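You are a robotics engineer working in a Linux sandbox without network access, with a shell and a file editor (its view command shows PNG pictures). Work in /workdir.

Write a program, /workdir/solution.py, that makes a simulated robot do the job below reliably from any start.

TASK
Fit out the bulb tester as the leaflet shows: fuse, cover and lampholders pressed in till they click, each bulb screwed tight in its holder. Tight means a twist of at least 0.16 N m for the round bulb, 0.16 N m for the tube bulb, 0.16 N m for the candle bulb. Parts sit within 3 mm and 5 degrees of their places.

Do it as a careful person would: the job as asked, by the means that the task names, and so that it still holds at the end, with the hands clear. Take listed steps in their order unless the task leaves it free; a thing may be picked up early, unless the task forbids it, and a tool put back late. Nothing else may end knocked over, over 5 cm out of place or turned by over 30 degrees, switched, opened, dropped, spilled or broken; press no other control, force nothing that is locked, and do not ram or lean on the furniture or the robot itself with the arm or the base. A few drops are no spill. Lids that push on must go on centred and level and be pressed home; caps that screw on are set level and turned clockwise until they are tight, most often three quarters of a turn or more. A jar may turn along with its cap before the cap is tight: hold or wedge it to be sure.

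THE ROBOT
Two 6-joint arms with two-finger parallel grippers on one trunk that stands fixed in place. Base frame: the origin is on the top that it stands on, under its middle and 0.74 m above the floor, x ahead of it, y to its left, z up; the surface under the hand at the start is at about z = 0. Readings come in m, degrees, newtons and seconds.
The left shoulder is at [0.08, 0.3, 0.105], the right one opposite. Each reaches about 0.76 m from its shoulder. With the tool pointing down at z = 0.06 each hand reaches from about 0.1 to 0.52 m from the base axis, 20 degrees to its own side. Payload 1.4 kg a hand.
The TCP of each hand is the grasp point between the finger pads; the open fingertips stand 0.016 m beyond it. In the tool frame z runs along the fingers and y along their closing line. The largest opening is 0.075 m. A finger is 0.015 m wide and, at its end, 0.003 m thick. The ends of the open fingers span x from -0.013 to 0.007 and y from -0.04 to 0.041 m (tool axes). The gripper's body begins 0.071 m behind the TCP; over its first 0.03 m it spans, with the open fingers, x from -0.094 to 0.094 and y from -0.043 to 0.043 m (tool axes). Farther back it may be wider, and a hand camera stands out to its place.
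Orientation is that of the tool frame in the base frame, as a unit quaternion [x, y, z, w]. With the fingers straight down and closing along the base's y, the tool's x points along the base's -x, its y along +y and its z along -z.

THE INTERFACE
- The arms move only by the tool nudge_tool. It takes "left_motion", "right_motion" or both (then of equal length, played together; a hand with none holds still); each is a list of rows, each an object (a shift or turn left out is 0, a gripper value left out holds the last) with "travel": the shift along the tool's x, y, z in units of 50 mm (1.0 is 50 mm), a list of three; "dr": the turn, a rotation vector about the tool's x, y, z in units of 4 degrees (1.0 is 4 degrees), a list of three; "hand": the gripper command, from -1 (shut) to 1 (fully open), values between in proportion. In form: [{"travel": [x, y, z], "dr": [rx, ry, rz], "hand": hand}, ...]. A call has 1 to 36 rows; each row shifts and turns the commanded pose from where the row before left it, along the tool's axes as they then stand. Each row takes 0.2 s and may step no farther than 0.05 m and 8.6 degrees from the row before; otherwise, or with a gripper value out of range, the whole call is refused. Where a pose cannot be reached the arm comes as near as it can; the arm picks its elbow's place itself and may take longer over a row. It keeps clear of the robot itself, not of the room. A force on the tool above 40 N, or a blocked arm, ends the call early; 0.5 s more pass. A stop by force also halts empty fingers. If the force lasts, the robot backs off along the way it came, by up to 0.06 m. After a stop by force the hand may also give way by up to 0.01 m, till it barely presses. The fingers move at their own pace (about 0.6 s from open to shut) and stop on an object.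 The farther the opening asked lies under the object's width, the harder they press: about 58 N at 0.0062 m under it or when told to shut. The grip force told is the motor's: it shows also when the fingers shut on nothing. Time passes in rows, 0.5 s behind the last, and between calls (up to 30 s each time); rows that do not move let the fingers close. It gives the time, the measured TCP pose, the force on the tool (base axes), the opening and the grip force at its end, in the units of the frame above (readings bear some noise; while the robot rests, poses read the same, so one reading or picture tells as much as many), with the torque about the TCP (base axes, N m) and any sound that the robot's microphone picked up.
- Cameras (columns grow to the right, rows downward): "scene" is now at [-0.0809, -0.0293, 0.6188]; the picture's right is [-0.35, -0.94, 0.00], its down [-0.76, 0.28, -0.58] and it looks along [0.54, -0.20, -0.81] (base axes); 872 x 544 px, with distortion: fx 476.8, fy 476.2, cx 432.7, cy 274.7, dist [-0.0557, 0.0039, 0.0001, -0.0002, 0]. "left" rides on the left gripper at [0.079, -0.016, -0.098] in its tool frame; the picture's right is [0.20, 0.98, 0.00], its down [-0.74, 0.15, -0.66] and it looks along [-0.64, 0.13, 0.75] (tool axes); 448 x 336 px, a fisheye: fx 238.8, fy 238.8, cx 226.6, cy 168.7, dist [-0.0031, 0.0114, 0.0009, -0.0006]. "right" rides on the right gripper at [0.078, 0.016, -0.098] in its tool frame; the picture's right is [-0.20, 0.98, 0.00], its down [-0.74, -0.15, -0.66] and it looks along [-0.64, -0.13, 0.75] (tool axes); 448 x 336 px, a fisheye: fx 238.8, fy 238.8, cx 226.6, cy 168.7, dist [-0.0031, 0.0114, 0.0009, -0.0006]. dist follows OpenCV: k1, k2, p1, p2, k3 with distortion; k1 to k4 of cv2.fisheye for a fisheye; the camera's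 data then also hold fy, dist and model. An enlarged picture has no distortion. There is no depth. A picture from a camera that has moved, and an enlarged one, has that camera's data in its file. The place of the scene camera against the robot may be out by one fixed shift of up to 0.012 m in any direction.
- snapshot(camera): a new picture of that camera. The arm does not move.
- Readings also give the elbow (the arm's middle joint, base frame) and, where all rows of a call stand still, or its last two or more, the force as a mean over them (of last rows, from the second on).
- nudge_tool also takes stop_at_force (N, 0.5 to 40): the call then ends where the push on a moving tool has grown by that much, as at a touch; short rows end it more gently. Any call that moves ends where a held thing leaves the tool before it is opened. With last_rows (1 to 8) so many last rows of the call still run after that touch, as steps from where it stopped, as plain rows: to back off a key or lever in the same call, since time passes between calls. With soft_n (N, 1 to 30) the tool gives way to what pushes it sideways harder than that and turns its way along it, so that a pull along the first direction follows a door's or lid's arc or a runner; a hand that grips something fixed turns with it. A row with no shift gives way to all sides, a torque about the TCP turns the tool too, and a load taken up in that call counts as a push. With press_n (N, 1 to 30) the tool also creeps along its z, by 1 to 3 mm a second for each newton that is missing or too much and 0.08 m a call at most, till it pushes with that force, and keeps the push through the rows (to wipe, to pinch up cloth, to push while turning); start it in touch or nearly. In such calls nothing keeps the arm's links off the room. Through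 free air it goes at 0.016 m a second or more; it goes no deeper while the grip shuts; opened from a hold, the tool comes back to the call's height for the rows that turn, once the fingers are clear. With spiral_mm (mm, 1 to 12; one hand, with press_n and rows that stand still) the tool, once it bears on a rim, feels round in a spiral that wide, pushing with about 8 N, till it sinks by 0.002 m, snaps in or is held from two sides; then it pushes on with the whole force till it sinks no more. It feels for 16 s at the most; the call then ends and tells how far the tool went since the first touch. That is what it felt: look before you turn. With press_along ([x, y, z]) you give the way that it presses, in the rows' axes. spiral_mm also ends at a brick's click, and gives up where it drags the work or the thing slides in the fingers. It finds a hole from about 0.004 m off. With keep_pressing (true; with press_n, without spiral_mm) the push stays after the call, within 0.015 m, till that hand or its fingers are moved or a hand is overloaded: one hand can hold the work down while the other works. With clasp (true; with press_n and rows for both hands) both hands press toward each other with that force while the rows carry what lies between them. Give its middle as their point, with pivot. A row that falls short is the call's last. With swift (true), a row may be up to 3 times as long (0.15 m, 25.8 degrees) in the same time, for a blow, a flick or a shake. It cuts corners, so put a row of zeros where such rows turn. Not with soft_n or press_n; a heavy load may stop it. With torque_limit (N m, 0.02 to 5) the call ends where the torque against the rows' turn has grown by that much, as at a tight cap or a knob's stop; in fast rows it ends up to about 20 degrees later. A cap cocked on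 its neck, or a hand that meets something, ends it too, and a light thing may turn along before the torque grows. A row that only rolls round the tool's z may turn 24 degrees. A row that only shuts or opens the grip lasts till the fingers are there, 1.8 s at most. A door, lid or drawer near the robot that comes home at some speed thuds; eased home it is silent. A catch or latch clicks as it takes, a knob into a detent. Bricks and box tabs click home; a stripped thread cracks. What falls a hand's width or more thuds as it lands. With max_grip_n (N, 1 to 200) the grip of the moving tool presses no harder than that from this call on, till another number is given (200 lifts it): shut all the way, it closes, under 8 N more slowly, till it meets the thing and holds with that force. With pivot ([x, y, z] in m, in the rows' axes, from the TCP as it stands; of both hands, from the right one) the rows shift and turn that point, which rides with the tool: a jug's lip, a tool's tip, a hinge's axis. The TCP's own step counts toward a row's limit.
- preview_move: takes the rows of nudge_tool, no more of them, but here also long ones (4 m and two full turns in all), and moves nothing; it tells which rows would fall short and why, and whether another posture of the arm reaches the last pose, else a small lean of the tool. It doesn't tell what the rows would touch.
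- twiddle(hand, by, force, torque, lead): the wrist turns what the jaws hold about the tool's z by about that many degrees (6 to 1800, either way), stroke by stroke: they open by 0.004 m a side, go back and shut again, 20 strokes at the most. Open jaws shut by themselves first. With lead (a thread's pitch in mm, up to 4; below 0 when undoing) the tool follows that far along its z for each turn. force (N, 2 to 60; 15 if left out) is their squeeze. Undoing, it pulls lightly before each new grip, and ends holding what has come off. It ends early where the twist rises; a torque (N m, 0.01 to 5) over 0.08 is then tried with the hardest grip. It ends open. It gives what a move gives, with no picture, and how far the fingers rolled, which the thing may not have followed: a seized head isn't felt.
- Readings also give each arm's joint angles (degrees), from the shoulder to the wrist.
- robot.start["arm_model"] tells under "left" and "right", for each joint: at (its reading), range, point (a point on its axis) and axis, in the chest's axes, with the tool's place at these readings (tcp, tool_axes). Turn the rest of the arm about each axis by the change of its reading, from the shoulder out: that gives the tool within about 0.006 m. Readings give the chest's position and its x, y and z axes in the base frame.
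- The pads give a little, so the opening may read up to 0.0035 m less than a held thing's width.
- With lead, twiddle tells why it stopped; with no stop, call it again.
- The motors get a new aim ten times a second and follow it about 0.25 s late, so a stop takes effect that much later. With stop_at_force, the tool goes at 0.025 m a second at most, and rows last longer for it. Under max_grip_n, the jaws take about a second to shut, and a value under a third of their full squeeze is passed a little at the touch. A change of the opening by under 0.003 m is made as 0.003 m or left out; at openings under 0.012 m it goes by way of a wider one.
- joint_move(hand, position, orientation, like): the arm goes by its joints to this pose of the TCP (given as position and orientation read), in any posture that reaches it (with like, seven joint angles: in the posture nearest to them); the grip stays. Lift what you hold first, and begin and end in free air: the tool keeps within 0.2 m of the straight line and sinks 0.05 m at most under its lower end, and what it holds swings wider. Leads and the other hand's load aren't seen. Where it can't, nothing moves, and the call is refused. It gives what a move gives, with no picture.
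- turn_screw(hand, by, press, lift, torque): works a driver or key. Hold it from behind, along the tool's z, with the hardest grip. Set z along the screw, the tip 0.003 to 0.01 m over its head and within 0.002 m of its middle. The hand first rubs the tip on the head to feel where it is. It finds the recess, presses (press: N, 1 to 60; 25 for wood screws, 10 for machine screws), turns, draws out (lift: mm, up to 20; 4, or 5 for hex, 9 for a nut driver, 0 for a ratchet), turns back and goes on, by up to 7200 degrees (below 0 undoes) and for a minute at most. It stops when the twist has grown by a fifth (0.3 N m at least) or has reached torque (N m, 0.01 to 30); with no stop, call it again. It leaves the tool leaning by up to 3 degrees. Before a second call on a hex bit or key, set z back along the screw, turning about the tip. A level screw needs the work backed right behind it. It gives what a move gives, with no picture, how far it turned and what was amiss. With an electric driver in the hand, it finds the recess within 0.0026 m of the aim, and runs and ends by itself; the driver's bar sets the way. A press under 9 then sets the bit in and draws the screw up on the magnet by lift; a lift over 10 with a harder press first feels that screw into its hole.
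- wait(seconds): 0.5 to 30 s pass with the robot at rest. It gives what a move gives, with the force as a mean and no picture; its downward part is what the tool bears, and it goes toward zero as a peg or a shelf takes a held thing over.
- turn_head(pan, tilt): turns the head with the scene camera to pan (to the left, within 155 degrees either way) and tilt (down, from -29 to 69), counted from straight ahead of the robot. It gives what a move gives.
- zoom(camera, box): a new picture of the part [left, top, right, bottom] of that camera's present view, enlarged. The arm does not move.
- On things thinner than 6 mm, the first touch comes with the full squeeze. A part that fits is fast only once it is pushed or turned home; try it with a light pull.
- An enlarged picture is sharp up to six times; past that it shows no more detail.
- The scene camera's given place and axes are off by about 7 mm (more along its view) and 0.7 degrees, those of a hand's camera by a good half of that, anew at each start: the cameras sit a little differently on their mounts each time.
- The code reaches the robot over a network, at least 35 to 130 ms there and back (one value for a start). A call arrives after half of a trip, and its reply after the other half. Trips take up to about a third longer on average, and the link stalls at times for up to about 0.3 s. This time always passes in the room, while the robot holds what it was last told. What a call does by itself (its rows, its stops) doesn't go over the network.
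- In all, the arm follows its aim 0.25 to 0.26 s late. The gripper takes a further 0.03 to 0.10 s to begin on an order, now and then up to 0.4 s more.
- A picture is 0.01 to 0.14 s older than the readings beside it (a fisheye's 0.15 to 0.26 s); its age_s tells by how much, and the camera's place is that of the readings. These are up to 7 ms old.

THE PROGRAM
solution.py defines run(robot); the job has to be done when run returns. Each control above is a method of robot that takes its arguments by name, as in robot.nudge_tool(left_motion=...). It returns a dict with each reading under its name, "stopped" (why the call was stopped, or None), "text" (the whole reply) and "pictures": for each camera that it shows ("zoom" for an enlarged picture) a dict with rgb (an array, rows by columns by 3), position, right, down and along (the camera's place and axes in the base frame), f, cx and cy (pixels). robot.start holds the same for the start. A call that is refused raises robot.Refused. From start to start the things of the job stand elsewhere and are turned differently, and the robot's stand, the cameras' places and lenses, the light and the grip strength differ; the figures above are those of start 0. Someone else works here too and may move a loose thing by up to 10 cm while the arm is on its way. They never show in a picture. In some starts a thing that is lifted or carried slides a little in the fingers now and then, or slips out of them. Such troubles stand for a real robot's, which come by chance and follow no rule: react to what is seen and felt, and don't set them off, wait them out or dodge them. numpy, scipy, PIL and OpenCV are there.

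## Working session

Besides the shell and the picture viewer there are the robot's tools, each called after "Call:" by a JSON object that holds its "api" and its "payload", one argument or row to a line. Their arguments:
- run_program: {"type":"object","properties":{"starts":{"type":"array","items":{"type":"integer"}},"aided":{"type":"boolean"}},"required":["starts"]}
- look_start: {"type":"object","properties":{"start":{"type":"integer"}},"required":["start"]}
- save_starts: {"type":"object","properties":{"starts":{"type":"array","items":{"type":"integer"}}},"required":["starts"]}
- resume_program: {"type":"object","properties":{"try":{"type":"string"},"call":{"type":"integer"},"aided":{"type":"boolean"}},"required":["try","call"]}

Start 0 reads:
time_s: 0.0
left_position: [0.3984, 0.2959, 0.1118]
left_orientation: [0.0, 1.0, -0.003, -0.008]
left_force: [0.0, 0.6, 0.1]
left_wrist_torque: [-0.01, 0.0, -0.02]
left_gripper_width: 0.0751
left_finger_force: 0.1
left_joint angles: [0.4, 25.6, 0.0, 76.3, 79.0, 89.5, 0.4]
left_elbow: [0.1941, 0.2989, 0.3432]
right_position: [0.3979, -0.2959, 0.1184]
right_orientation: [0.001, 1.0, 0.003, -0.017]
right_force: [-0.1, 0.3, -0.1]
right_wrist_torque: [0.02, 0.03, -0.03]
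right_gripper_width: 0.0751
right_finger_force: 0.1
right_joint angles: [0.4, 26.7, 0.0, 73.4, 81.9, 89.6, 0.5]
right_elbow: [0.1992, -0.2991, 0.3408]
chest position: [-0.0001, -0.0001, 0.105]
chest axes: [[1.0, 0.0, 0.0], [0.0, 1.0, 0.0], [0.0, 0.0, 1.0]]
head pan, tilt: [-20.3, 54.5]
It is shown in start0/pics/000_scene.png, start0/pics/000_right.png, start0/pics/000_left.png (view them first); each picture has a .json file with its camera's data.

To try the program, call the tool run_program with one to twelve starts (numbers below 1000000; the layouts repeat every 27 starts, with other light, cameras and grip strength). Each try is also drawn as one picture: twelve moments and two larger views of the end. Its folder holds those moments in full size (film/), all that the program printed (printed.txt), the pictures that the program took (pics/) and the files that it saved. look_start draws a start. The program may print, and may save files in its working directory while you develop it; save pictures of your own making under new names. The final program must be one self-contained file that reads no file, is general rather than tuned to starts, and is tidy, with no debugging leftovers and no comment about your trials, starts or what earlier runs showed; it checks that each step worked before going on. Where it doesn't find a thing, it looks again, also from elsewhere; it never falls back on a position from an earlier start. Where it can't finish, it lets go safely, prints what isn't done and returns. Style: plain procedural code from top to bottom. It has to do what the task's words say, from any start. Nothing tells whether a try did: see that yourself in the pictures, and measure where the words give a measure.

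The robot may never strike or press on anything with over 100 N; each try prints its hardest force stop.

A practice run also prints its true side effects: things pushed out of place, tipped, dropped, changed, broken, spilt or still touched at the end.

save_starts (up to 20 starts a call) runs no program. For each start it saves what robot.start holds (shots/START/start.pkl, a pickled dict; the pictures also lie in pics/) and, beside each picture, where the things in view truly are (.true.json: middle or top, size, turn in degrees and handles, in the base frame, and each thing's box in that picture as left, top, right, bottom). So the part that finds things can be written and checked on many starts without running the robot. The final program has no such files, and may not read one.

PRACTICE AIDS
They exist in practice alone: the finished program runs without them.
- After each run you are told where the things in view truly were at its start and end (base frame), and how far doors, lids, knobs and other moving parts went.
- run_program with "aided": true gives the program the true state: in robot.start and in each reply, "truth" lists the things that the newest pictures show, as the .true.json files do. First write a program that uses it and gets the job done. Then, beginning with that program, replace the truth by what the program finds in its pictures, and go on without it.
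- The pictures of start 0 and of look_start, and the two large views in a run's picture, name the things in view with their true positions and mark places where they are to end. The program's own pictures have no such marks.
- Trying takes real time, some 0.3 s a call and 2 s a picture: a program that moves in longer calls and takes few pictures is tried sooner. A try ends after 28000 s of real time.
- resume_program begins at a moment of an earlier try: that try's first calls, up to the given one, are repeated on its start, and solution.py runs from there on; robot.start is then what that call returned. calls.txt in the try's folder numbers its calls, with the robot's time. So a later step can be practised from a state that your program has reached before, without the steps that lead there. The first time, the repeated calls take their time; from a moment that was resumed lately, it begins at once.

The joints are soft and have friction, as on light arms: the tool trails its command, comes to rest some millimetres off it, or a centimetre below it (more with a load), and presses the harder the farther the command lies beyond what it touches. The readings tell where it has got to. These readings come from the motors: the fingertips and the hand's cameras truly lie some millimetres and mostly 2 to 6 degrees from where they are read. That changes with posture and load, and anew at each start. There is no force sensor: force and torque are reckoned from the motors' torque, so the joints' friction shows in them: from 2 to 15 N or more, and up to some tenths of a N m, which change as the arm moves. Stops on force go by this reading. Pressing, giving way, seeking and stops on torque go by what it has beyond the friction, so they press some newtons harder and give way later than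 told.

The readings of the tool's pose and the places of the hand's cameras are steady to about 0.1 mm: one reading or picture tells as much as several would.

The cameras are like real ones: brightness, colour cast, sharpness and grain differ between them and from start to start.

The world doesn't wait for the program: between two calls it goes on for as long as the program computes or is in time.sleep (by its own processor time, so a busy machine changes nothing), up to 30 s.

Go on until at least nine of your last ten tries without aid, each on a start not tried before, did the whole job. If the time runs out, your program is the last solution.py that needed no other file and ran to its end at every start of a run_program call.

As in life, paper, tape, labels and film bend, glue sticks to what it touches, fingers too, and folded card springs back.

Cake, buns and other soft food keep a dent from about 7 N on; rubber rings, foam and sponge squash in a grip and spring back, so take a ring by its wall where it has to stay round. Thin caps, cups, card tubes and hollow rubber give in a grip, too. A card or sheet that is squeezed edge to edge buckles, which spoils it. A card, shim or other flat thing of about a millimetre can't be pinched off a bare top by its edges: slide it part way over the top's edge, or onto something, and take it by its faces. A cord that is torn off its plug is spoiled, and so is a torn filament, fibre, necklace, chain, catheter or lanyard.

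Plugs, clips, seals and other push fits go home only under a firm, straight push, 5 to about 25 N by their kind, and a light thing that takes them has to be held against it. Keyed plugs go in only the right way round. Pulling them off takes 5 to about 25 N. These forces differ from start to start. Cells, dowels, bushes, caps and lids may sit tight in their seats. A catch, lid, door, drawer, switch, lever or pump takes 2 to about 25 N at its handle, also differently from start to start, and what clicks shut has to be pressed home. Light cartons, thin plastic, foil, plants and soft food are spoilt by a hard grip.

```bash
cd /workdir; ls -laR . | head -50; cat start0/pics/*.json; nproc; free -g; python3 -c "import cv2, scipy, numpy; print(cv2.__version__, scipy.__version__, numpy.__version__)"
```

```text
.:
total 16
drwxr-xr-x  4 agent agent 4096 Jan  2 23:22 .
drwxr-xr-x 22 root  root  4096 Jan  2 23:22 ..
drwxr-xr-x  2 agent agent 4096 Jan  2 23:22 pics
drwxr-xr-x  3 agent agent 4096 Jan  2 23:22 start0

./pics:
total 8
drwxr-xr-x 2 agent agent 4096 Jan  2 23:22 .
drwxr-xr-x 4 agent agent 4096 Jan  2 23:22 ..

./start0:
total 12
drwxr-xr-x 3 agent agent 4096 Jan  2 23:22 .
drwxr-xr-x 4 agent agent 4096 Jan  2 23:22 ..
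drwxr-xr-x 2 agent agent 4096 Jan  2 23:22 pics

./start0/pics:
total 1000
drwxr-xr-x 2 agent agent   4096 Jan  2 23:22 .
drwxr-xr-x 3 agent agent   4096 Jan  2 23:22 ..
-rw-r--r-- 1 agent agent    272 Jan  1  1970 000_left.json
-rw-r--r-- 1 agent agent 167536 Jan  1  1970 000_left.png
-rw-r--r-- 1 agent agent    274 Jan  1  1970 000_right.json
-rw-r--r-- 1 agent agent 213219 Jan  1  1970 000_right.png
-rw-r--r-- 1 agent agent    280 Jan  1  1970 000_scene.json
-rw-r--r-- 1 agent agent 614611 Jan  1  1970 000_scene.png
{"position": [0.3216, 0.2801, 0.2116], "right": [-0.2043, 0.979, -0.003], "down": [0.7493, 0.1583, 0.643], "along": [0.6298, 0.1291, -0.766], "f": 238.8, "cx": 226.6, "cy": 168.7, "fy": 238.8, "dist": [-0.0031, 0.0114, 0.0009, -0.0006], "model": "fisheye", "age_s": 0.231}{"position": [0.3226, -0.2809, 0.2198], "right": [0.2038, 0.979, -0.0001], "down": [0.762, -0.1585, 0.628], "along": [0.6147, -0.128, -0.7783], "f": 238.8, "cx": 226.6, "cy": 168.7, "fy": 238.8, "dist": [-0.0031, 0.0114, 0.0009, -0.0006], "model": "fisheye", "age_s": 0.161}{"position": [-0.0809, -0.0293, 0.6188], "right": [-0.3475, -0.9377, 0.0], "down": [-0.7633, 0.2829, -0.5808], "along": [0.5446, -0.2018, -0.8141], "f": 476.8, "cx": 432.7, "cy": 274.7, "fy": 476.2, "dist": [-0.0557, 0.0039, 0.0001, -0.0002, 0], "model": "radial", "age_s": 0.096}2
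               total        used        free      shared  buff/cache   available
Mem:               3           0           3           0           0           3
Swap:              0           0           0
4.12.0 1.16.1 2.3.5
```

View /workdir/start0/pics/000_scene.png

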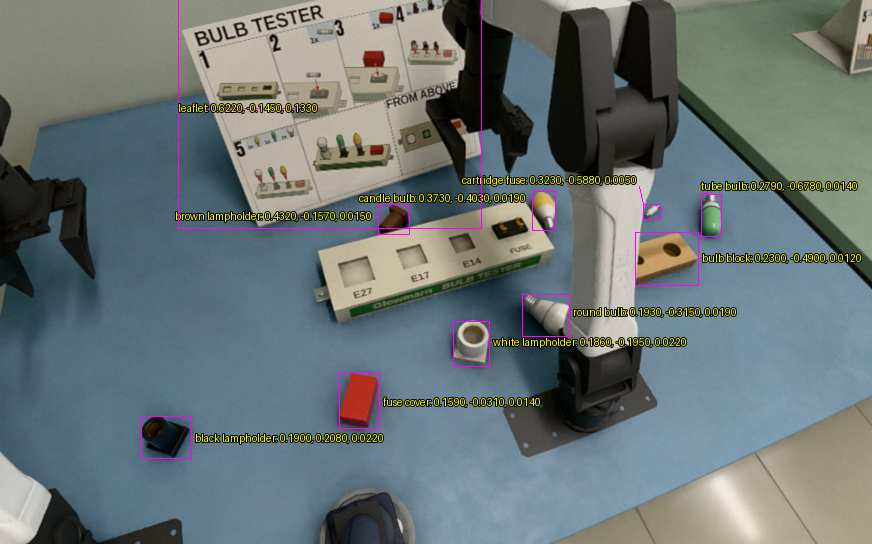

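View /workdir/start0/pics/000_right.png

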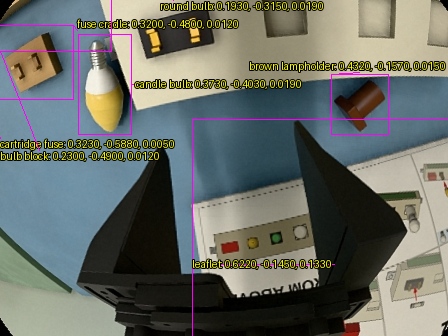

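View /workdir/start0/pics/000_left.png

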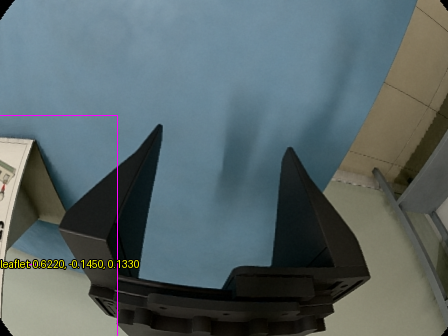

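Call:
{"api": "save_starts", "payload": {
  "starts": [0,1,2,3,4,5,6,7,8,9,10,11,12,13]
}}

```text
shots/0: start.pkl, pics/000_scene.true.json, pics/000_right.true.json, pics/000_left.true.json
shots/1: start.pkl, pics/000_scene.true.json, pics/000_right.true.json, pics/000_left.true.json
shots/2: start.pkl, pics/000_scene.true.json, pics/000_right.true.json, pics/000_left.true.json
shots/3: start.pkl, pics/000_scene.true.json, pics/000_right.true.json, pics/000_left.true.json
shots/4: start.pkl, pics/000_scene.true.json, pics/000_right.true.json, pics/000_left.true.json
shots/5: start.pkl, pics/000_scene.true.json, pics/000_right.true.json, pics/000_left.true.json
shots/6: start.pkl, pics/000_scene.true.json, pics/000_right.true.json, pics/000_left.true.json
shots/7: start.pkl, pics/000_scene.true.json, pics/000_right.true.json, pics/000_left.true.json
shots/8: start.pkl, pics/000_scene.true.json, pics/000_right.true.json, pics/000_left.true.json
shots/9: start.pkl, pics/000_scene.true.json, pics/000_right.true.json, pics/000_left.true.json
shots/10: start.pkl, pics/000_scene.true.json, pics/000_right.true.json, pics/000_left.true.json
shots/11: start.pkl, pics/000_scene.true.json, pics/000_right.true.json, pics/000_left.true.json
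shots/12: start.pkl, pics/000_scene.true.json, pics/000_right.true.json, pics/000_left.true.json
shots/13: start.pkl, pics/000_scene.true.json, pics/000_right.true.json, pics/000_left.true.json
```

Call:
{"api": "look_start", "payload": {
  "start": 1
}}

```text
time_s: 0.0
left_position: [0.3961, 0.3008, 0.1112]
left_orientation: [-0.003, 1.0, 0.003, -0.016]
left_force: [0.2, 0.3, -0.1]
left_wrist_torque: [-0.03, -0.06, -0.05]
left_gripper_width: 0.075
left_finger_force: 0.0
left_joint angles: [0.0, 26.0, 0.0, 76.1, 79.8, 90.4, 0.5]
left_elbow: [0.196, 0.3, 0.342]
right_position: [0.1977, -0.5229, 0.119]
right_orientation: [0.0, 1.0, -0.003, -0.005]
right_force: [-1.0, 0.5, 0.7]
right_wrist_torque: [0.01, 0.0, 0.02]
right_gripper_width: 0.075
right_finger_force: 0.1
right_joint angles: [-50.4, 3.4, 0.0, 102.6, 74.1, 90.7, -50.4]
right_elbow: [0.0831, -0.327, 0.3688]
chest position: [0.0001, -0.0001, 0.1051]
chest axes: [[1.0, 0.0, 0.0], [0.0, 1.0, 0.0], [0.0, 0.0, 1.0]]
head pan, tilt: [-19.9, 60.4]
pictures: runs/002_start1/pics/000_scene.png, runs/002_start1/pics/000_right.png, runs/002_start1/pics/000_left.png
```

Call:
{"api": "save_starts", "payload": {
  "starts": [14,15,16,17,18,19,20,21,22,23,24,25,26]
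}}

```text
shots/14: start.pkl, pics/000_scene.true.json, pics/000_right.true.json, pics/000_left.true.json
shots/15: start.pkl, pics/000_scene.true.json, pics/000_right.true.json, pics/000_left.true.json
start 16: the simulator could not run this start; take another
shots/17: start.pkl, pics/000_scene.true.json, pics/000_right.true.json, pics/000_left.true.json
shots/18: start.pkl, pics/000_scene.true.json, pics/000_right.true.json, pics/000_left.true.json
shots/19: start.pkl, pics/000_scene.true.json, pics/000_right.true.json, pics/000_left.true.json
shots/20: start.pkl, pics/000_scene.true.json, pics/000_right.true.json, pics/000_left.true.json
shots/21: start.pkl, pics/000_scene.true.json, pics/000_right.true.json, pics/000_left.true.json
shots/22: start.pkl, pics/000_scene.true.json, pics/000_right.true.json, pics/000_left.true.json
shots/23: start.pkl, pics/000_scene.true.json, pics/000_right.true.json, pics/000_left.true.json
shots/24: start.pkl, pics/000_scene.true.json, pics/000_right.true.json, pics/000_left.true.json
shots/25: start.pkl, pics/000_scene.true.json, pics/000_right.true.json, pics/000_left.true.json
shots/26: start.pkl, pics/000_scene.true.json, pics/000_right.true.json, pics/000_left.true.json
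```

```bash
cd /workdir; ls -R shots/0; cat shots/0/pics/000_scene.true.json; echo; python3 -c "
import pickle
d=pickle.load(open('shots/0/start.pkl','rb'))
for k,v in d.items():
    if k=='pictures':
        for c,p in v.items():
            print(c,{a:(b if a!='rgb' else b.shape) for a,b in p.items()})
    else: print(repr(k),v)
"
```

```text
shots/0:
pics
start.pkl

shots/0/pics:
000_left.json
000_left.png
000_left.true.json
000_right.json
000_right.png
000_right.true.json
000_scene.json
000_scene.png
000_scene.true.json
{"time_s": 0.0, "things": [{"name": "white lampholder", "centre": [0.186, -0.195, 0.022], "size": [0.044, 0.044, 0.044], "yaw": 150.0, "tilt": 0, "foot_top_z": [0.0, 0.044], "box": [453, 321, 489, 366]}, {"name": "round bulb", "centre": [0.193, -0.315, 0.019], "size": [0.047, 0.047, 0.08], "yaw": 84.0, "tilt": 79, "foot_top_z": [-0.016, 0.055], "box": [522, 294, 569, 336]}, {"name": "black lampholder", "centre": [0.19, 0.208, 0.022], "size": [0.037, 0.037, 0.044], "yaw": -124.0, "tilt": 0, "foot_top_z": [0.0, 0.044], "box": [141, 416, 191, 458]}, {"name": "tube bulb", "centre": [0.279, -0.678, 0.014], "size": [0.029, 0.029, 0.092], "yaw": -126.0, "tilt": 90, "foot_top_z": [-0.004, 0.032], "box": [701, 194, 721, 236]}, {"name": "brown lampholder", "centre": [0.432, -0.157, 0.015], "size": [0.031, 0.031, 0.044], "yaw": 127.0, "tilt": 94, "foot_top_z": [-0.002, 0.032], "box": [378, 204, 409, 234]}, {"name": "candle bulb", "centre": [0.373, -0.403, 0.019], "size": [0.037, 0.037, 0.099], "yaw": -73.0, "tilt": 101, "foot_top_z": [-0.012, 0.051], "box": [532, 191, 555, 230]}, {"name": "cartridge fuse", "centre": [0.323, -0.588, 0.005], "size": [0.038, 0.01, 0.01], "yaw": 110.0, "tilt": 0, "foot_top_z": [0.0, 0.01], "box": [643, 204, 660, 219]}, {"name": "fuse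 cover", "centre": [0.159, -0.031, 0.014], "size": [0.058, 0.034, 0.028], "yaw": -29.0, "tilt": 0, "foot_top_z": [0.0, 0.028], "box": [339, 372, 379, 428]}, {"name": "fuse cradle", "centre": [0.32, -0.48, 0.012], "size": [0.06, 0.044, 0.023], "yaw": -90.0, "tilt": 0, "foot_top_z": [0.0, 0.023]}, {"name": "leaflet", "centre": [0.622, -0.145, 0.133], "size": [0.42, 0.193, 0.265], "yaw": -83.0, "tilt": 0, "foot_top_z": [0.0, 0.265], "box": [178, -17, 481, 228]}, {"name": "bulb block", "centre": [0.23, -0.49, 0.012], "size": [0.19, 0.056, 0.024], "yaw": -90.0, "tilt": 0, "foot_top_z": [0.0, 0.024], "box": [635, 232, 698, 285]}]}
'stopped' None
'text' time_s: 0.0
left_position: [0.3984, 0.2959, 0.1118]
left_orientation: [0.0, 1.0, -0.003, -0.008]
left_force: [0.0, 0.6, 0.1]
left_wrist_torque: [-0.01, 0.0, -0.02]
left_gripper_width: 0.0751
left_finger_force: 0.1
left_joint angles: [0.4, 25.6, 0.0, 76.3, 79.0, 89.5, 0.4]
left_elbow: [0.1941, 0.2989, 0.3432]
right_position: [0.3979, -0.2959, 0.1184]
right_orientation: [0.001, 1.0, 0.003, -0.017]
right_force: [-0.1, 0.3, -0.1]
right_wrist_torque: [0.02, 0.03, -0.03]
right_gripper_width: 0.0751
right_finger_force: 0.1
right_joint angles: [0.4, 26.7, 0.0, 73.4, 81.9, 89.6, 0.5]
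right_elbow: [0.1992, -0.2991, 0.3408]
chest position: [-0.0001, -0.0001, 0.105]
chest axes: [[1.0, 0.0, 0.0], [0.0, 1.0, 0.0], [0.0, 0.0, 1.0]]
head pan, tilt: [-20.3, 54.5]
'time_s' 0.0
'left_position' [0.3984, 0.2959, 0.1118]
'left_orientation' [0.0, 1.0, -0.003, -0.008]
'left_force' [0.0, 0.6, 0.1]
'left_wrist_torque' [-0.01, 0.0, -0.02]
'left_gripper_width' 0.0751
'left_finger_force' 0.1
'left_joint angles' [0.4, 25.6, 0.0, 76.3, 79.0, 89.5, 0.4]
'left_elbow' [0.1941, 0.2989, 0.3432]
'right_position' [0.3979, -0.2959, 0.1184]
'right_orientation' [0.001, 1.0, 0.003, -0.017]
'right_force' [-0.1, 0.3, -0.1]
'right_wrist_torque' [0.02, 0.03, -0.03]
'right_gripper_width' 0.0751
'right_finger_force' 0.1
'right_joint angles' [0.4, 26.7, 0.0, 73.4, 81.9, 89.6, 0.5]
'right_elbow' [0.1992, -0.2991, 0.3408]
'chest position' [-0.0001, -0.0001, 0.105]
'chest axes' [[1.0, 0.0, 0.0], [0.0, 1.0, 0.0], [0.0, 0.0, 1.0]]
'head pan, tilt' [-20.3, 54.5]
scene {'position': array([-0.0809, -0.0293,  0.6188]), 'right': array([-0.3475, -0.9377,  0.    ]), 'down': array([-0.7633,  0.2829, -0.5808]), 'along': array([ 0.5446, -0.2018, -0.8141]), 'f': 476.8, 'cx': 432.7, 'cy': 274.7, 'fy': 476.2, 'dist': array([-0.0557,  0.0039,  0.0001, -0.0002,  0.    ]), 'model': 'radial', 'age_s': 0.096, 'rgb': (544, 872, 3)}
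right {'position': array([ 0.3226, -0.2809,  0.2198]), 'right': array([ 2.038e-01,  9.790e-01, -1.000e-04]), 'down': array([ 0.762 , -0.1585,  0.628 ]), 'along': array([ 0.6147, -0.128 , -0.7783]), 'f': 238.8, 'cx': 226.6, 'cy': 168.7, 'fy': 238.8, 'dist': array([-0.0031,  0.0114,  0.0009, -0.0006]), 'model': 'fisheye', 'age_s': 0.161, 'rgb': (336, 448, 3)}
left {'position': array([0.3216, 0.2801, 0.2116]), 'right': array([-0.2043,  0.979 , -0.003 ]), 'down': array([0.7493, 0.1583, 0.643 ]), 'along': array([ 0.6298,  0.1291, -0.766 ]), 'f': 238.8, 'cx': 226.6, 'cy': 168.7, 'fy': 238.8, 'dist': array([-0.0031,  0.0114,  0.0009, -0.0006]), 'model': 'fisheye', 'age_s': 0.231, 'rgb': (336, 448, 3)}
'arm_model' {'left': {'at': [0.41, 25.62, 0.0, 76.29, 79.02, 89.54, 0.41], 'range': [[-148.0, 173.0], [-88.0, 118.0], [0.0, 0.0], [2.0, 175.0], [-88.0, 88.0], [2.0, 178.0], [-118.0, 118.0]], 'point': [[0.06, 0.3, -0.0409], [0.08, 0.2998, 0.0], [0.08, 0.2998, 0.0], [0.1942, 0.299, 0.2381], [0.4463, 0.2972, 0.2462], [0.4846, 0.297, 0.1716], [0.4445, 0.297, 0.1369]], 'axis': [[0.0, 0.0, -1.0], [0.0071, 1.0, 0.0], [0.0, 0.0, 0.0], [0.0071, 1.0, 0.0], [0.0071, 1.0, 0.0], [0.9998, -0.0071, -0.0162], [0.0162, 0.0078, 0.9998]], 'slides': [False, False, False, False, False, False, False], 'tcp': [0.3984, 0.296, 0.0067], 'tool_axes': [[-0.9999, -0.0001, 0.0162], [-0.0002, 1.0, -0.0078], [-0.0162, -0.0078, -0.9998]]}, 'right': {'at': [0.43, 26.72, 0.0, 73.37, 81.93, 89.63, 0.53], 'range': [[-148.0, 173.0], [-88.0, 118.0], [0.0, 0.0], [2.0, 175.0], [-88.0, 88.0], [2.0, 178.0], [-118.0, 118.0]], 'point': [[0.06, -0.3, -0.0409], [0.08, -0.2998, 0.0], [0.08, -0.2998, 0.0], [0.1987, -0.2989, 0.2358], [0.4504, -0.2971, 0.252], [0.4873, -0.2968, 0.1766], [0.4465, -0.2969, 0.1428]], 'axis': [[0.0, 0.0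, 1.0], [-0.0074, 1.0, 0.0], [0.0, 0.0, 0.0], [-0.0074, 1.0, 0.0], [-0.0074, 1.0, 0.0], [-0.9994, -0.0074, 0.0353], [-0.0354, 0.0061, -0.9994]], 'slides': [False, False, False, False, False, False, False], 'tcp': [0.3979, -0.296, 0.0134], 'tool_axes': [[-0.9994, 0.0019, 0.0354], [0.0021, 1.0, 0.006], [-0.0354, 0.0061, -0.9994]]}}
```

View /workdir/runs/002_start1/pics/000_scene.png

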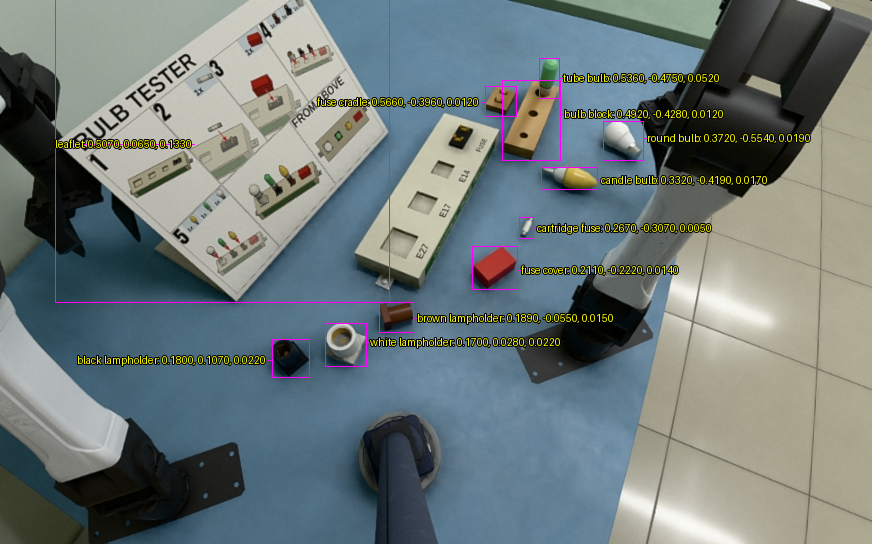

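```bash
cd /workdir; mkdir -p dev view; cat > dev/sheet.py <<'E'
import cv2, numpy as np, os, json, pickle
ids=[i for i in range(27) if os.path.exists(f'shots/{i}')]
for k in range(0,len(ids),6):
    ims=[]
    for i in ids[k:k+6]:
        im=cv2.imread(f'shots/{i}/pics/000_scene.png'); cv2.putText(im,str(i),(10,30),0,1,(0,255,255),2); ims.append(im)
    while len(ims)<6: ims.append(np.zeros_like(ims[0]))
    cv2.imwrite(f'view/sheet{k//6}.jpg',np.vstack([np.hstack(ims[j:j+2]) for j in (0,2,4)]))
for i in ids:
    T={}
    for c in ('scene','left','right'):
        for t in json.load(open(f'shots/{i}/pics/000_{c}.true.json'))['things']: T[t['name']]=t
    d=pickle.load(open(f'shots/{i}/start.pkl','rb'))
    print('==',i,d['left_position'],d['right_position'],d['head pan, tilt'])
    print('  '+' | '.join(f"{n.split()[0][:4]}{n.split()[-1][:3]} {t['centre'][0]:.2f},{t['centre'][1]:.2f},{t['centre'][2]*1000:.0f} y{t['yaw']:.0f} t{t['tilt']}" for n,t in sorted(T.items())))
E
python3 dev/sheet.py
```

```text
== 0 [0.3984, 0.2959, 0.1118] [0.3979, -0.2959, 0.1184] [-20.3, 54.5]
  blaclam 0.19,0.21,22 y-124 t0 | browlam 0.43,-0.16,15 y127 t94 | bulbblo 0.23,-0.49,12 y-90 t0 | candbul 0.37,-0.40,19 y-73 t101 | cartfus 0.32,-0.59,5 y110 t0 | fusecov 0.16,-0.03,14 y-29 t0 | fusecra 0.32,-0.48,12 y-90 t0 | leaflea 0.62,-0.14,133 y-83 t0 | rounbul 0.19,-0.32,19 y84 t79 | tubebul 0.28,-0.68,14 y-126 t90 | whitlam 0.19,-0.20,22 y150 t0
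== 1 [0.3961, 0.3008, 0.1112] [0.1977, -0.5229, 0.119] [-19.9, 60.4]
  blaclam 0.18,0.11,22 y114 t0 | browlam 0.19,-0.06,15 y-93 t94 | bulbblo 0.49,-0.43,12 y-43 t0 | candbul 0.33,-0.42,17 y106 t82 | cartfus 0.27,-0.31,5 y133 t0 | fusecov 0.21,-0.22,14 y107 t0 | fusecra 0.57,-0.40,12 y-45 t0 | leaflea 0.51,0.07,133 y-51 t0 | rounbul 0.37,-0.55,19 y-106 t79 | tubebul 0.54,-0.47,52 y88 t0 | whitlam 0.17,0.03,22 y-130 t0
== 2 [0.3055, 0.2965, 0.1346] [0.3984, -0.296, 0.117] [-12.2, 68.5]
  blaclam 0.20,0.11,22 y10 t0 | browlam 0.11,0.04,15 y-94 t94 | bulbblo 0.44,-0.40,12 y-45 t0 | candbul 0.46,-0.56,17 y-74 t82 | cartfus 0.34,-0.29,5 y-23 t0 | fusecov 0.35,-0.01,14 y-5 t0 | fusecra 0.49,-0.33,12 y-45 t0 | leaflea 0.56,0.09,133 y-57 t0 | rounbul 0.16,-0.23,19 y-160 t79 | tubebul 0.24,-0.20,14 y-120 t90 | whitlam 0.30,0.08,22 y-129 t0
== 3 [0.3977, 0.2962, 0.1139] [0.396, -0.2965, 0.1207] [-5.3, 60.6]
  blaclam 0.22,0.15,22 y-98 t0 | browlam 0.27,-0.22,15 y3 t94 | bulbblo 0.51,-0.40,12 y-45 t0 | candbul 0.35,-0.31,17 y-53 t82 | cartfus 0.34,-0.19,5 y85 t0 | fusecov 0.12,-0.01,14 y35 t0 | fusecra 0.57,-0.33,12 y-45 t0 | leaflea 0.55,-0.03,133 y-43 t0 | rounbul 0.41,-0.42,19 y-96 t79 | tubebul 0.64,-0.53,14 y6 t90 | whitlam 0.16,-0.13,22 y-95 t0
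== 4 [0.388, 0.2209, 0.1276] [0.4004, -0.2963, 0.1153] [2.4, 57.5]
  blaclam 0.20,0.07,22 y-98 t0 | browlam 0.18,-0.20,15 y-12 t94 | bulbblo 0.51,-0.40,12 y-45 t0 | candbul 0.38,-0.36,17 y35 t82 | cartfus 0.64,-0.32,5 y29 t0 | fusecov 0.32,-0.17,14 y-23 t0 | fusecra 0.57,-0.33,12 y-45 t0 | leaflea 0.54,0.20,133 y-52 t0 | rounbul 0.34,-0.25,19 y110 t79 | tubebul 0.61,-0.43,14 y-144 t90 | whitlam 0.10,-0.07,22 y-116 t0
== 5 [0.399, 0.2964, 0.108] [0.3991, -0.2965, 0.1182] [-26.7, 62.3]
  blaclam 0.44,0.02,22 y36 t0 | browlam 0.47,0.17,15 y106 t94 | bulbblo 0.23,-0.49,12 y-90 t0 | candbul 0.08,-0.54,17 y-172 t82 | cartfus 0.22,-0.61,5 y161 t0 | fusecov 0.33,0.22,14 y-143 t0 | fusecra 0.32,-0.48,12 y-90 t0 | leaflea 0.65,-0.28,133 y-73 t0 | rounbul 0.40,-0.51,20 y-151 t79 | tubebul 0.38,-0.40,14 y-84 t90 | whitlam 0.12,-0.10,22 y-129 t0
== 6 [0.3969, 0.3003, 0.1113] [0.3981, -0.2966, 0.1183] [-22.2, 54.2]
  blaclam 0.15,-0.08,22 y-10 t0 | browlam 0.10,0.05,15 y142 t94 | bulbblo 0.51,-0.47,12 y-45 t0 | candbul 0.26,-0.31,17 y-42 t82 | cartfus 0.35,-0.28,5 y-73 t0 | fusecov 0.20,-0.02,14 y9 t0 | fusecra 0.57,-0.40,12 y-45 t0 | leaflea 0.47,0.08,133 y-41 t0 | rounbul 0.41,-0.55,19 y-106 t79 | tubebul 0.69,-0.54,14 y21 t90 | whitlam 0.21,-0.18,22 y138 t0
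== 7 [0.3055, 0.2969, 0.1306] [0.1865, -0.5287, 0.1191] [-25.7, 59.6]
  blaclam 0.33,-0.23,22 y-149 t0 | browlam 0.10,0.01,15 y116 t94 | bulbblo 0.54,-0.43,12 y-45 t0 | candbul 0.77,-0.38,17 y35 t82 | cartfus 0.64,-0.33,5 y-63 t63 | fusecov 0.25,-0.14,14 y-135 t0 | fusecra 0.59,-0.35,12 y-51 t0 | leaflea 0.53,0.08,133 y-59 t0 | rounbul 0.72,-0.49,19 y58 t79 | tubebul 0.50,-0.55,14 y-130 t89 | whitlam 0.26,0.03,22 y-33 t0
== 8 [0.3915, 0.2962, 0.1159] [0.3958, -0.2961, 0.1204] [-24.6, 54.2]
  blaclam 0.16,-0.04,22 y178 t0 | browlam 0.23,0.14,15 y65 t94 | bulbblo 0.51,-0.40,12 y-45 t0 | candbul 0.17,-0.21,17 y154 t82 | cartfus 0.35,-0.31,5 y-63 t0 | fusecov 0.20,-0.11,14 y59 t0 | fusecra 0.57,-0.33,12 y-45 t0 | leaflea 0.61,-0.02,133 y-50 t0 | rounbul 0.23,-0.36,19 y173 t79 | tubebul 0.47,-0.52,14 y-76 t90 | whitlam 0.34,-0.23,22 y-58 t0
== 9 [0.3984, 0.2961, 0.1087] [0.4001, -0.2971, 0.1157] [-21.9, 50.9]
  blaclam 0.21,-0.10,22 y50 t0 | browlam 0.36,0.17,15 y-46 t94 | bulbblo 0.23,-0.59,12 y-90 t0 | candbul 0.25,-0.22,17 y-111 t82 | fusecov 0.49,-0.15,14 y-8 t0 | fusecra 0.38,-0.54,12 y-67 t0 | leaflea 0.53,-0.41,133 y-90 t0 | rounbul 0.22,-0.76,19 y-97 t79 | tubebul 0.16,-0.36,14 y-148 t89 | whitlam 0.17,-0.23,22 y-133 t0
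== 10 [0.3994, 0.2961, 0.1134] [0.3969, -0.2971, 0.1205] [-14.8, 57.1]
  blaclam 0.19,0.16,22 y-41 t0 | browlam 0.24,0.08,15 y-4 t94 | bulbblo 0.51,-0.47,12 y-45 t0 | candbul 0.23,-0.28,17 y-103 t82 | cartfus 0.39,-0.29,5 y-90 t9 | fusecov 0.16,-0.05,14 y-20 t0 | fusecra 0.57,-0.40,12 y-45 t0 | leaflea 0.64,-0.01,133 y-53 t0 | rounbul 0.36,-0.39,19 y-123 t79 | tubebul 0.54,-0.23,14 y54 t90 | whitlam 0.22,-0.15,22 y62 t0
== 11 [0.38, 0.4072, 0.1195] [0.3989, -0.2962, 0.1183] [-9.7, 50.8]
  blaclam 0.15,-0.10,22 y-36 t0 | browlam 0.18,0.15,15 y-111 t94 | bulbblo 0.51,-0.40,12 y-45 t0 | candbul 0.63,-0.31,17 y11 t82 | cartfus 0.32,-0.14,5 y-30 t9 | fusecov 0.14,-0.20,14 y122 t0 | fusecra 0.57,-0.33,12 y-45 t0 | leaflea 0.49,0.14,133 y-63 t0 | rounbul 0.30,-0.29,19 y-123 t79 | tubebul 0.23,-0.23,14 y-66 t90 | whitlam 0.16,0.06,22 y-83 t0
== 12 [0.3975, 0.2964, 0.1118] [0.3988, -0.296, 0.1182] [-36.2, 54.3]
  blaclam 0.24,-0.24,22 y-5 t0 | browlam 0.07,-0.14,15 y-18 t94 | bulbblo 0.64,-0.22,12 y0 t0 | candbul 0.58,-0.29,17 y-100 t82 | cartfus 0.68,-0.14,5 y-99 t0 | fusecra 0.63,-0.13,12 y0 t0 | leaflea 0.40,0.15,133 y13 t0 | rounbul 0.47,-0.21,19 y-82 t79 | tubebul 0.40,-0.29,14 y-70 t90 | whitlam 0.23,-0.33,22 y29 t0
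== 13 [0.398, 0.2964, 0.112] [0.3985, -0.2958, 0.1184] [-39.5, 53.0]
  blaclam 0.25,0.02,22 y-38 t0 | browlam 0.13,-0.05,15 y-172 t94 | bulbblo 0.51,-0.47,12 y-45 t0 | candbul 0.27,-0.39,17 y-86 t82 | cartfus 0.33,-0.30,5 y64 t0 | fusecov 0.21,-0.31,14 y-106 t0 | fusecra 0.57,-0.40,12 y-45 t0 | leaflea 0.67,-0.01,133 y-57 t0 | rounbul 0.60,-0.26,19 y-8 t79 | tubebul 0.65,-0.37,14 y50 t90 | whitlam 0.18,-0.18,22 y24 t0
== 14 [0.3982, 0.2964, 0.113] [0.3983, -0.2956, 0.1196] [-42.4, 54.2]
  blaclam 0.15,-0.22,22 y-76 t0 | browlam 0.18,-0.15,15 y-63 t94 | bulbblo 0.51,-0.47,12 y-45 t0 | candbul 0.43,-0.63,17 y52 t82 | cartfus 0.55,-0.37,5 y-118 t117 | fusecov 0.31,-0.35,14 y27 t0 | fusecra 0.59,-0.39,12 y-59 t0 | leaflea 0.64,-0.10,133 y-29 t0 | rounbul 0.41,-0.36,19 y4 t79 | tubebul 0.29,-0.51,14 y-112 t90 | whitlam 0.19,0.03,22 y-15 t0
== 15 [0.3933, 0.2964, 0.1121] [0.3988, -0.2944, 0.1169] [-10.8, 54.7]
  blaclam 0.20,-0.03,22 y-102 t0 | browlam 0.48,0.02,15 y-50 t94 | bulbblo 0.54,-0.43,12 y-45 t0 | candbul 0.25,-0.28,17 y171 t82 | cartfus 0.66,-0.53,5 y160 t0 | fusecov 0.13,-0.11,14 y-131 t0 | fusecra 0.60,-0.36,12 y-45 t0 | leaflea 0.70,0.06,133 y-48 t0 | rounbul 0.77,-0.38,19 y-127 t79 | tubebul 0.37,-0.28,14 y82 t90 | whitlam 0.30,-0.20,22 y-56 t0
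== 17 [0.3989, 0.296, 0.1116] [0.3984, -0.2961, 0.1185] [-14.1, 62.2]
  blaclam 0.20,-0.19,22 y144 t0 | browlam 0.25,0.14,15 y91 t94 | bulbblo 0.47,-0.36,12 y-45 t0 | candbul 0.62,-0.34,17 y57 t82 | cartfus 0.52,-0.23,5 y13 t0 | fusecov 0.12,0.07,14 y133 t0 | fusecra 0.53,-0.29,12 y-45 t0 | leaflea 0.64,0.05,133 y-52 t0 | rounbul 0.58,-0.17,19 y22 t79 | tubebul 0.30,-0.15,14 y-125 t90 | whitlam 0.25,-0.29,22 y-27 t0
== 18 [0.2931, 0.3754, 0.1269] [0.3987, -0.2961, 0.1184] [-5.2, 58.9]
  blaclam 0.15,0.03,22 y-4 t0 | browlam 0.23,-0.11,15 y89 t94 | bulbblo 0.51,-0.40,12 y-45 t0 | candbul 0.74,-0.26,17 y44 t82 | cartfus 0.35,-0.19,5 y-137 t0 | fusecov 0.27,0.11,14 y2 t0 | fusecra 0.57,-0.33,12 y-45 t0 | leaflea 0.55,0.13,133 y-32 t0 | rounbul 0.23,-0.32,19 y110 t79 | tubebul 0.27,-0.23,14 y-44 t90 | whitlam 0.18,-0.19,22 y-64 t0
== 19 [0.3933, 0.2964, 0.1206] [0.3951, -0.2962, 0.1243] [-7.6, 56.9]
  blaclam 0.14,0.19,22 y-84 t0 | browlam 0.18,-0.18,15 y132 t94 | bulbblo 0.51,-0.47,12 y-45 t0 | candbul 0.42,-0.34,17 y-110 t82 | cartfus 0.70,-0.31,5 y-140 t117 | fusecov 0.04,-0.08,14 y40 t0 | fusecra 0.67,-0.35,12 y-7 t0 | leaflea 0.58,-0.03,133 y-35 t0 | rounbul 0.38,-0.28,40 y-81 t0 | tubebul 0.56,-0.26,14 y32 t90 | whitlam 0.20,-0.34,22 y46 t0
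== 20 [0.3062, 0.2969, 0.1271] [0.3989, -0.2966, 0.1181] [2.8, 62.0]
  blaclam 0.04,-0.10,22 y122 t0 | browlam 0.15,0.13,15 y-125 t94 | bulbblo 0.47,-0.36,12 y-45 t0 | candbul 0.25,-0.19,17 y-165 t82 | cartfus 0.50,-0.48,5 y-46 t0 | fusecov 0.12,0.04,14 y-149 t0 | fusecra 0.53,-0.29,12 y-45 t0 | leaflea 0.51,0.14,133 y-60 t0 | rounbul 0.61,-0.16,19 y115 t79 | tubebul 0.31,-0.32,14 y-41 t90 | whitlam 0.18,-0.23,22 y100 t0
== 21 [0.3976, 0.2959, 0.1148] [0.3957, -0.2964, 0.1217] [-27.2, 56.6]
  blaclam 0.25,0.01,22 y-46 t0 | browlam 0.18,-0.20,15 y80 t94 | bulbblo 0.51,-0.47,12 y-45 t0 | candbul 0.33,-0.27,17 y-131 t82 | fusecov 0.23,-0.32,14 y-120 t0 | fusecra 0.57,-0.40,12 y-45 t0 | leaflea 0.68,-0.01,133 y-55 t0 | rounbul 0.62,-0.26,19 y-31 t79 | tubebul 0.30,-0.38,14 y-167 t90 | whitlam 0.19,0.12,22 y-153 t0
== 22 [0.3054, 0.2972, 0.1341] [0.3954, -0.2966, 0.1239] [-40.3, 56.3]
  blaclam 0.16,-0.16,22 y118 t0 | browlam 0.12,0.05,15 y-160 t94 | bulbblo 0.51,-0.47,12 y-45 t0 | candbul 0.68,-0.26,17 y47 t82 | cartfus 0.58,-0.42,13 y-54 t29 | fusecov 0.07,-0.09,14 y95 t0 | fusecra 0.56,-0.39,12 y-53 t0 | leaflea 0.54,0.07,133 y-55 t0 | rounbul 0.30,-0.50,19 y-73 t79 | tubebul 0.33,-0.37,14 y-42 t90 | whitlam 0.17,-0.26,22 y78 t0
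== 23 [0.3987, 0.296, 0.1063] [0.3996, -0.2962, 0.1158] [-9.3, 62.9]
  blaclam 0.16,0.03,22 y114 t0 | browlam 0.15,0.12,15 y86 t94 | bulbblo 0.47,-0.52,12 y-43 t0 | candbul 0.28,-0.36,17 y138 t82 | cartfus 0.53,-0.35,5 y81 t0 | fusecov 0.31,0.05,14 y26 t0 | fusecra 0.57,-0.40,12 y-45 t0 | leaflea 0.57,0.03,133 y-41 t0 | rounbul 0.66,-0.38,19 y-15 t79 | tubebul 0.53,-0.52,46 y34 t0 | whitlam 0.19,-0.21,22 y93 t0
== 24 [0.3968, 0.2965, 0.1202] [0.3947, -0.2968, 0.1274] [-16.6, 59.2]
  blaclam 0.13,-0.08,22 y59 t0 | browlam 0.16,0.04,15 y-116 t94 | bulbblo 0.51,-0.47,12 y-45 t0 | candbul 0.31,-0.35,17 y-82 t82 | cartfus 0.38,-0.29,5 y139 t0 | fusecov 0.08,0.06,14 y-150 t0 | fusecra 0.57,-0.40,12 y-45 t0 | leaflea 0.59,0.01,133 y-32 t0 | rounbul 0.52,-0.34,19 y-23 t79 | tubebul 0.65,-0.47,14 y19 t90 | whitlam 0.19,-0.22,22 y-132 t0
== 25 [0.3981, 0.2964, 0.1124] [0.1766, -0.5344, 0.1187] [-26.4, 50.3]
  blaclam 0.26,0.18,22 y-85 t0 | browlam 0.17,0.09,15 y84 t94 | bulbblo 0.51,-0.47,12 y-45 t0 | candbul 0.49,-0.35,17 y-112 t82 | cartfus 0.61,-0.45,5 y172 t0 | fusecov 0.19,-0.19,14 y-104 t0 | fusecra 0.57,-0.40,12 y-45 t0 | leaflea 0.56,0.03,133 y-66 t0 | rounbul 0.33,-0.29,19 y-113 t79 | tubebul 0.37,-0.45,14 y-167 t90 | whitlam 0.24,-0.38,22 y14 t0
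== 26 [0.3068, 0.2965, 0.1243] [0.3987, -0.2963, 0.1183] [-11.5, 55.9]
  blaclam 0.17,0.06,22 y-5 t0 | browlam 0.43,-0.29,15 y-103 t94 | bulbblo 0.54,-0.43,12 y-45 t0 | candbul 0.71,-0.47,17 y-5 t82 | cartfus 0.61,-0.25,5 y45 t0 | fusecov 0.30,-0.26,14 y-37 t0 | fusecra 0.60,-0.36,12 y-45 t0 | leaflea 0.57,0.12,133 y-48 t0 | rounbul 0.68,-0.29,19 y-55 t79 | tubebul 0.52,-0.55,14 y-82 t90 | whitlam 0.24,-0.15,22 y-149 t0
```

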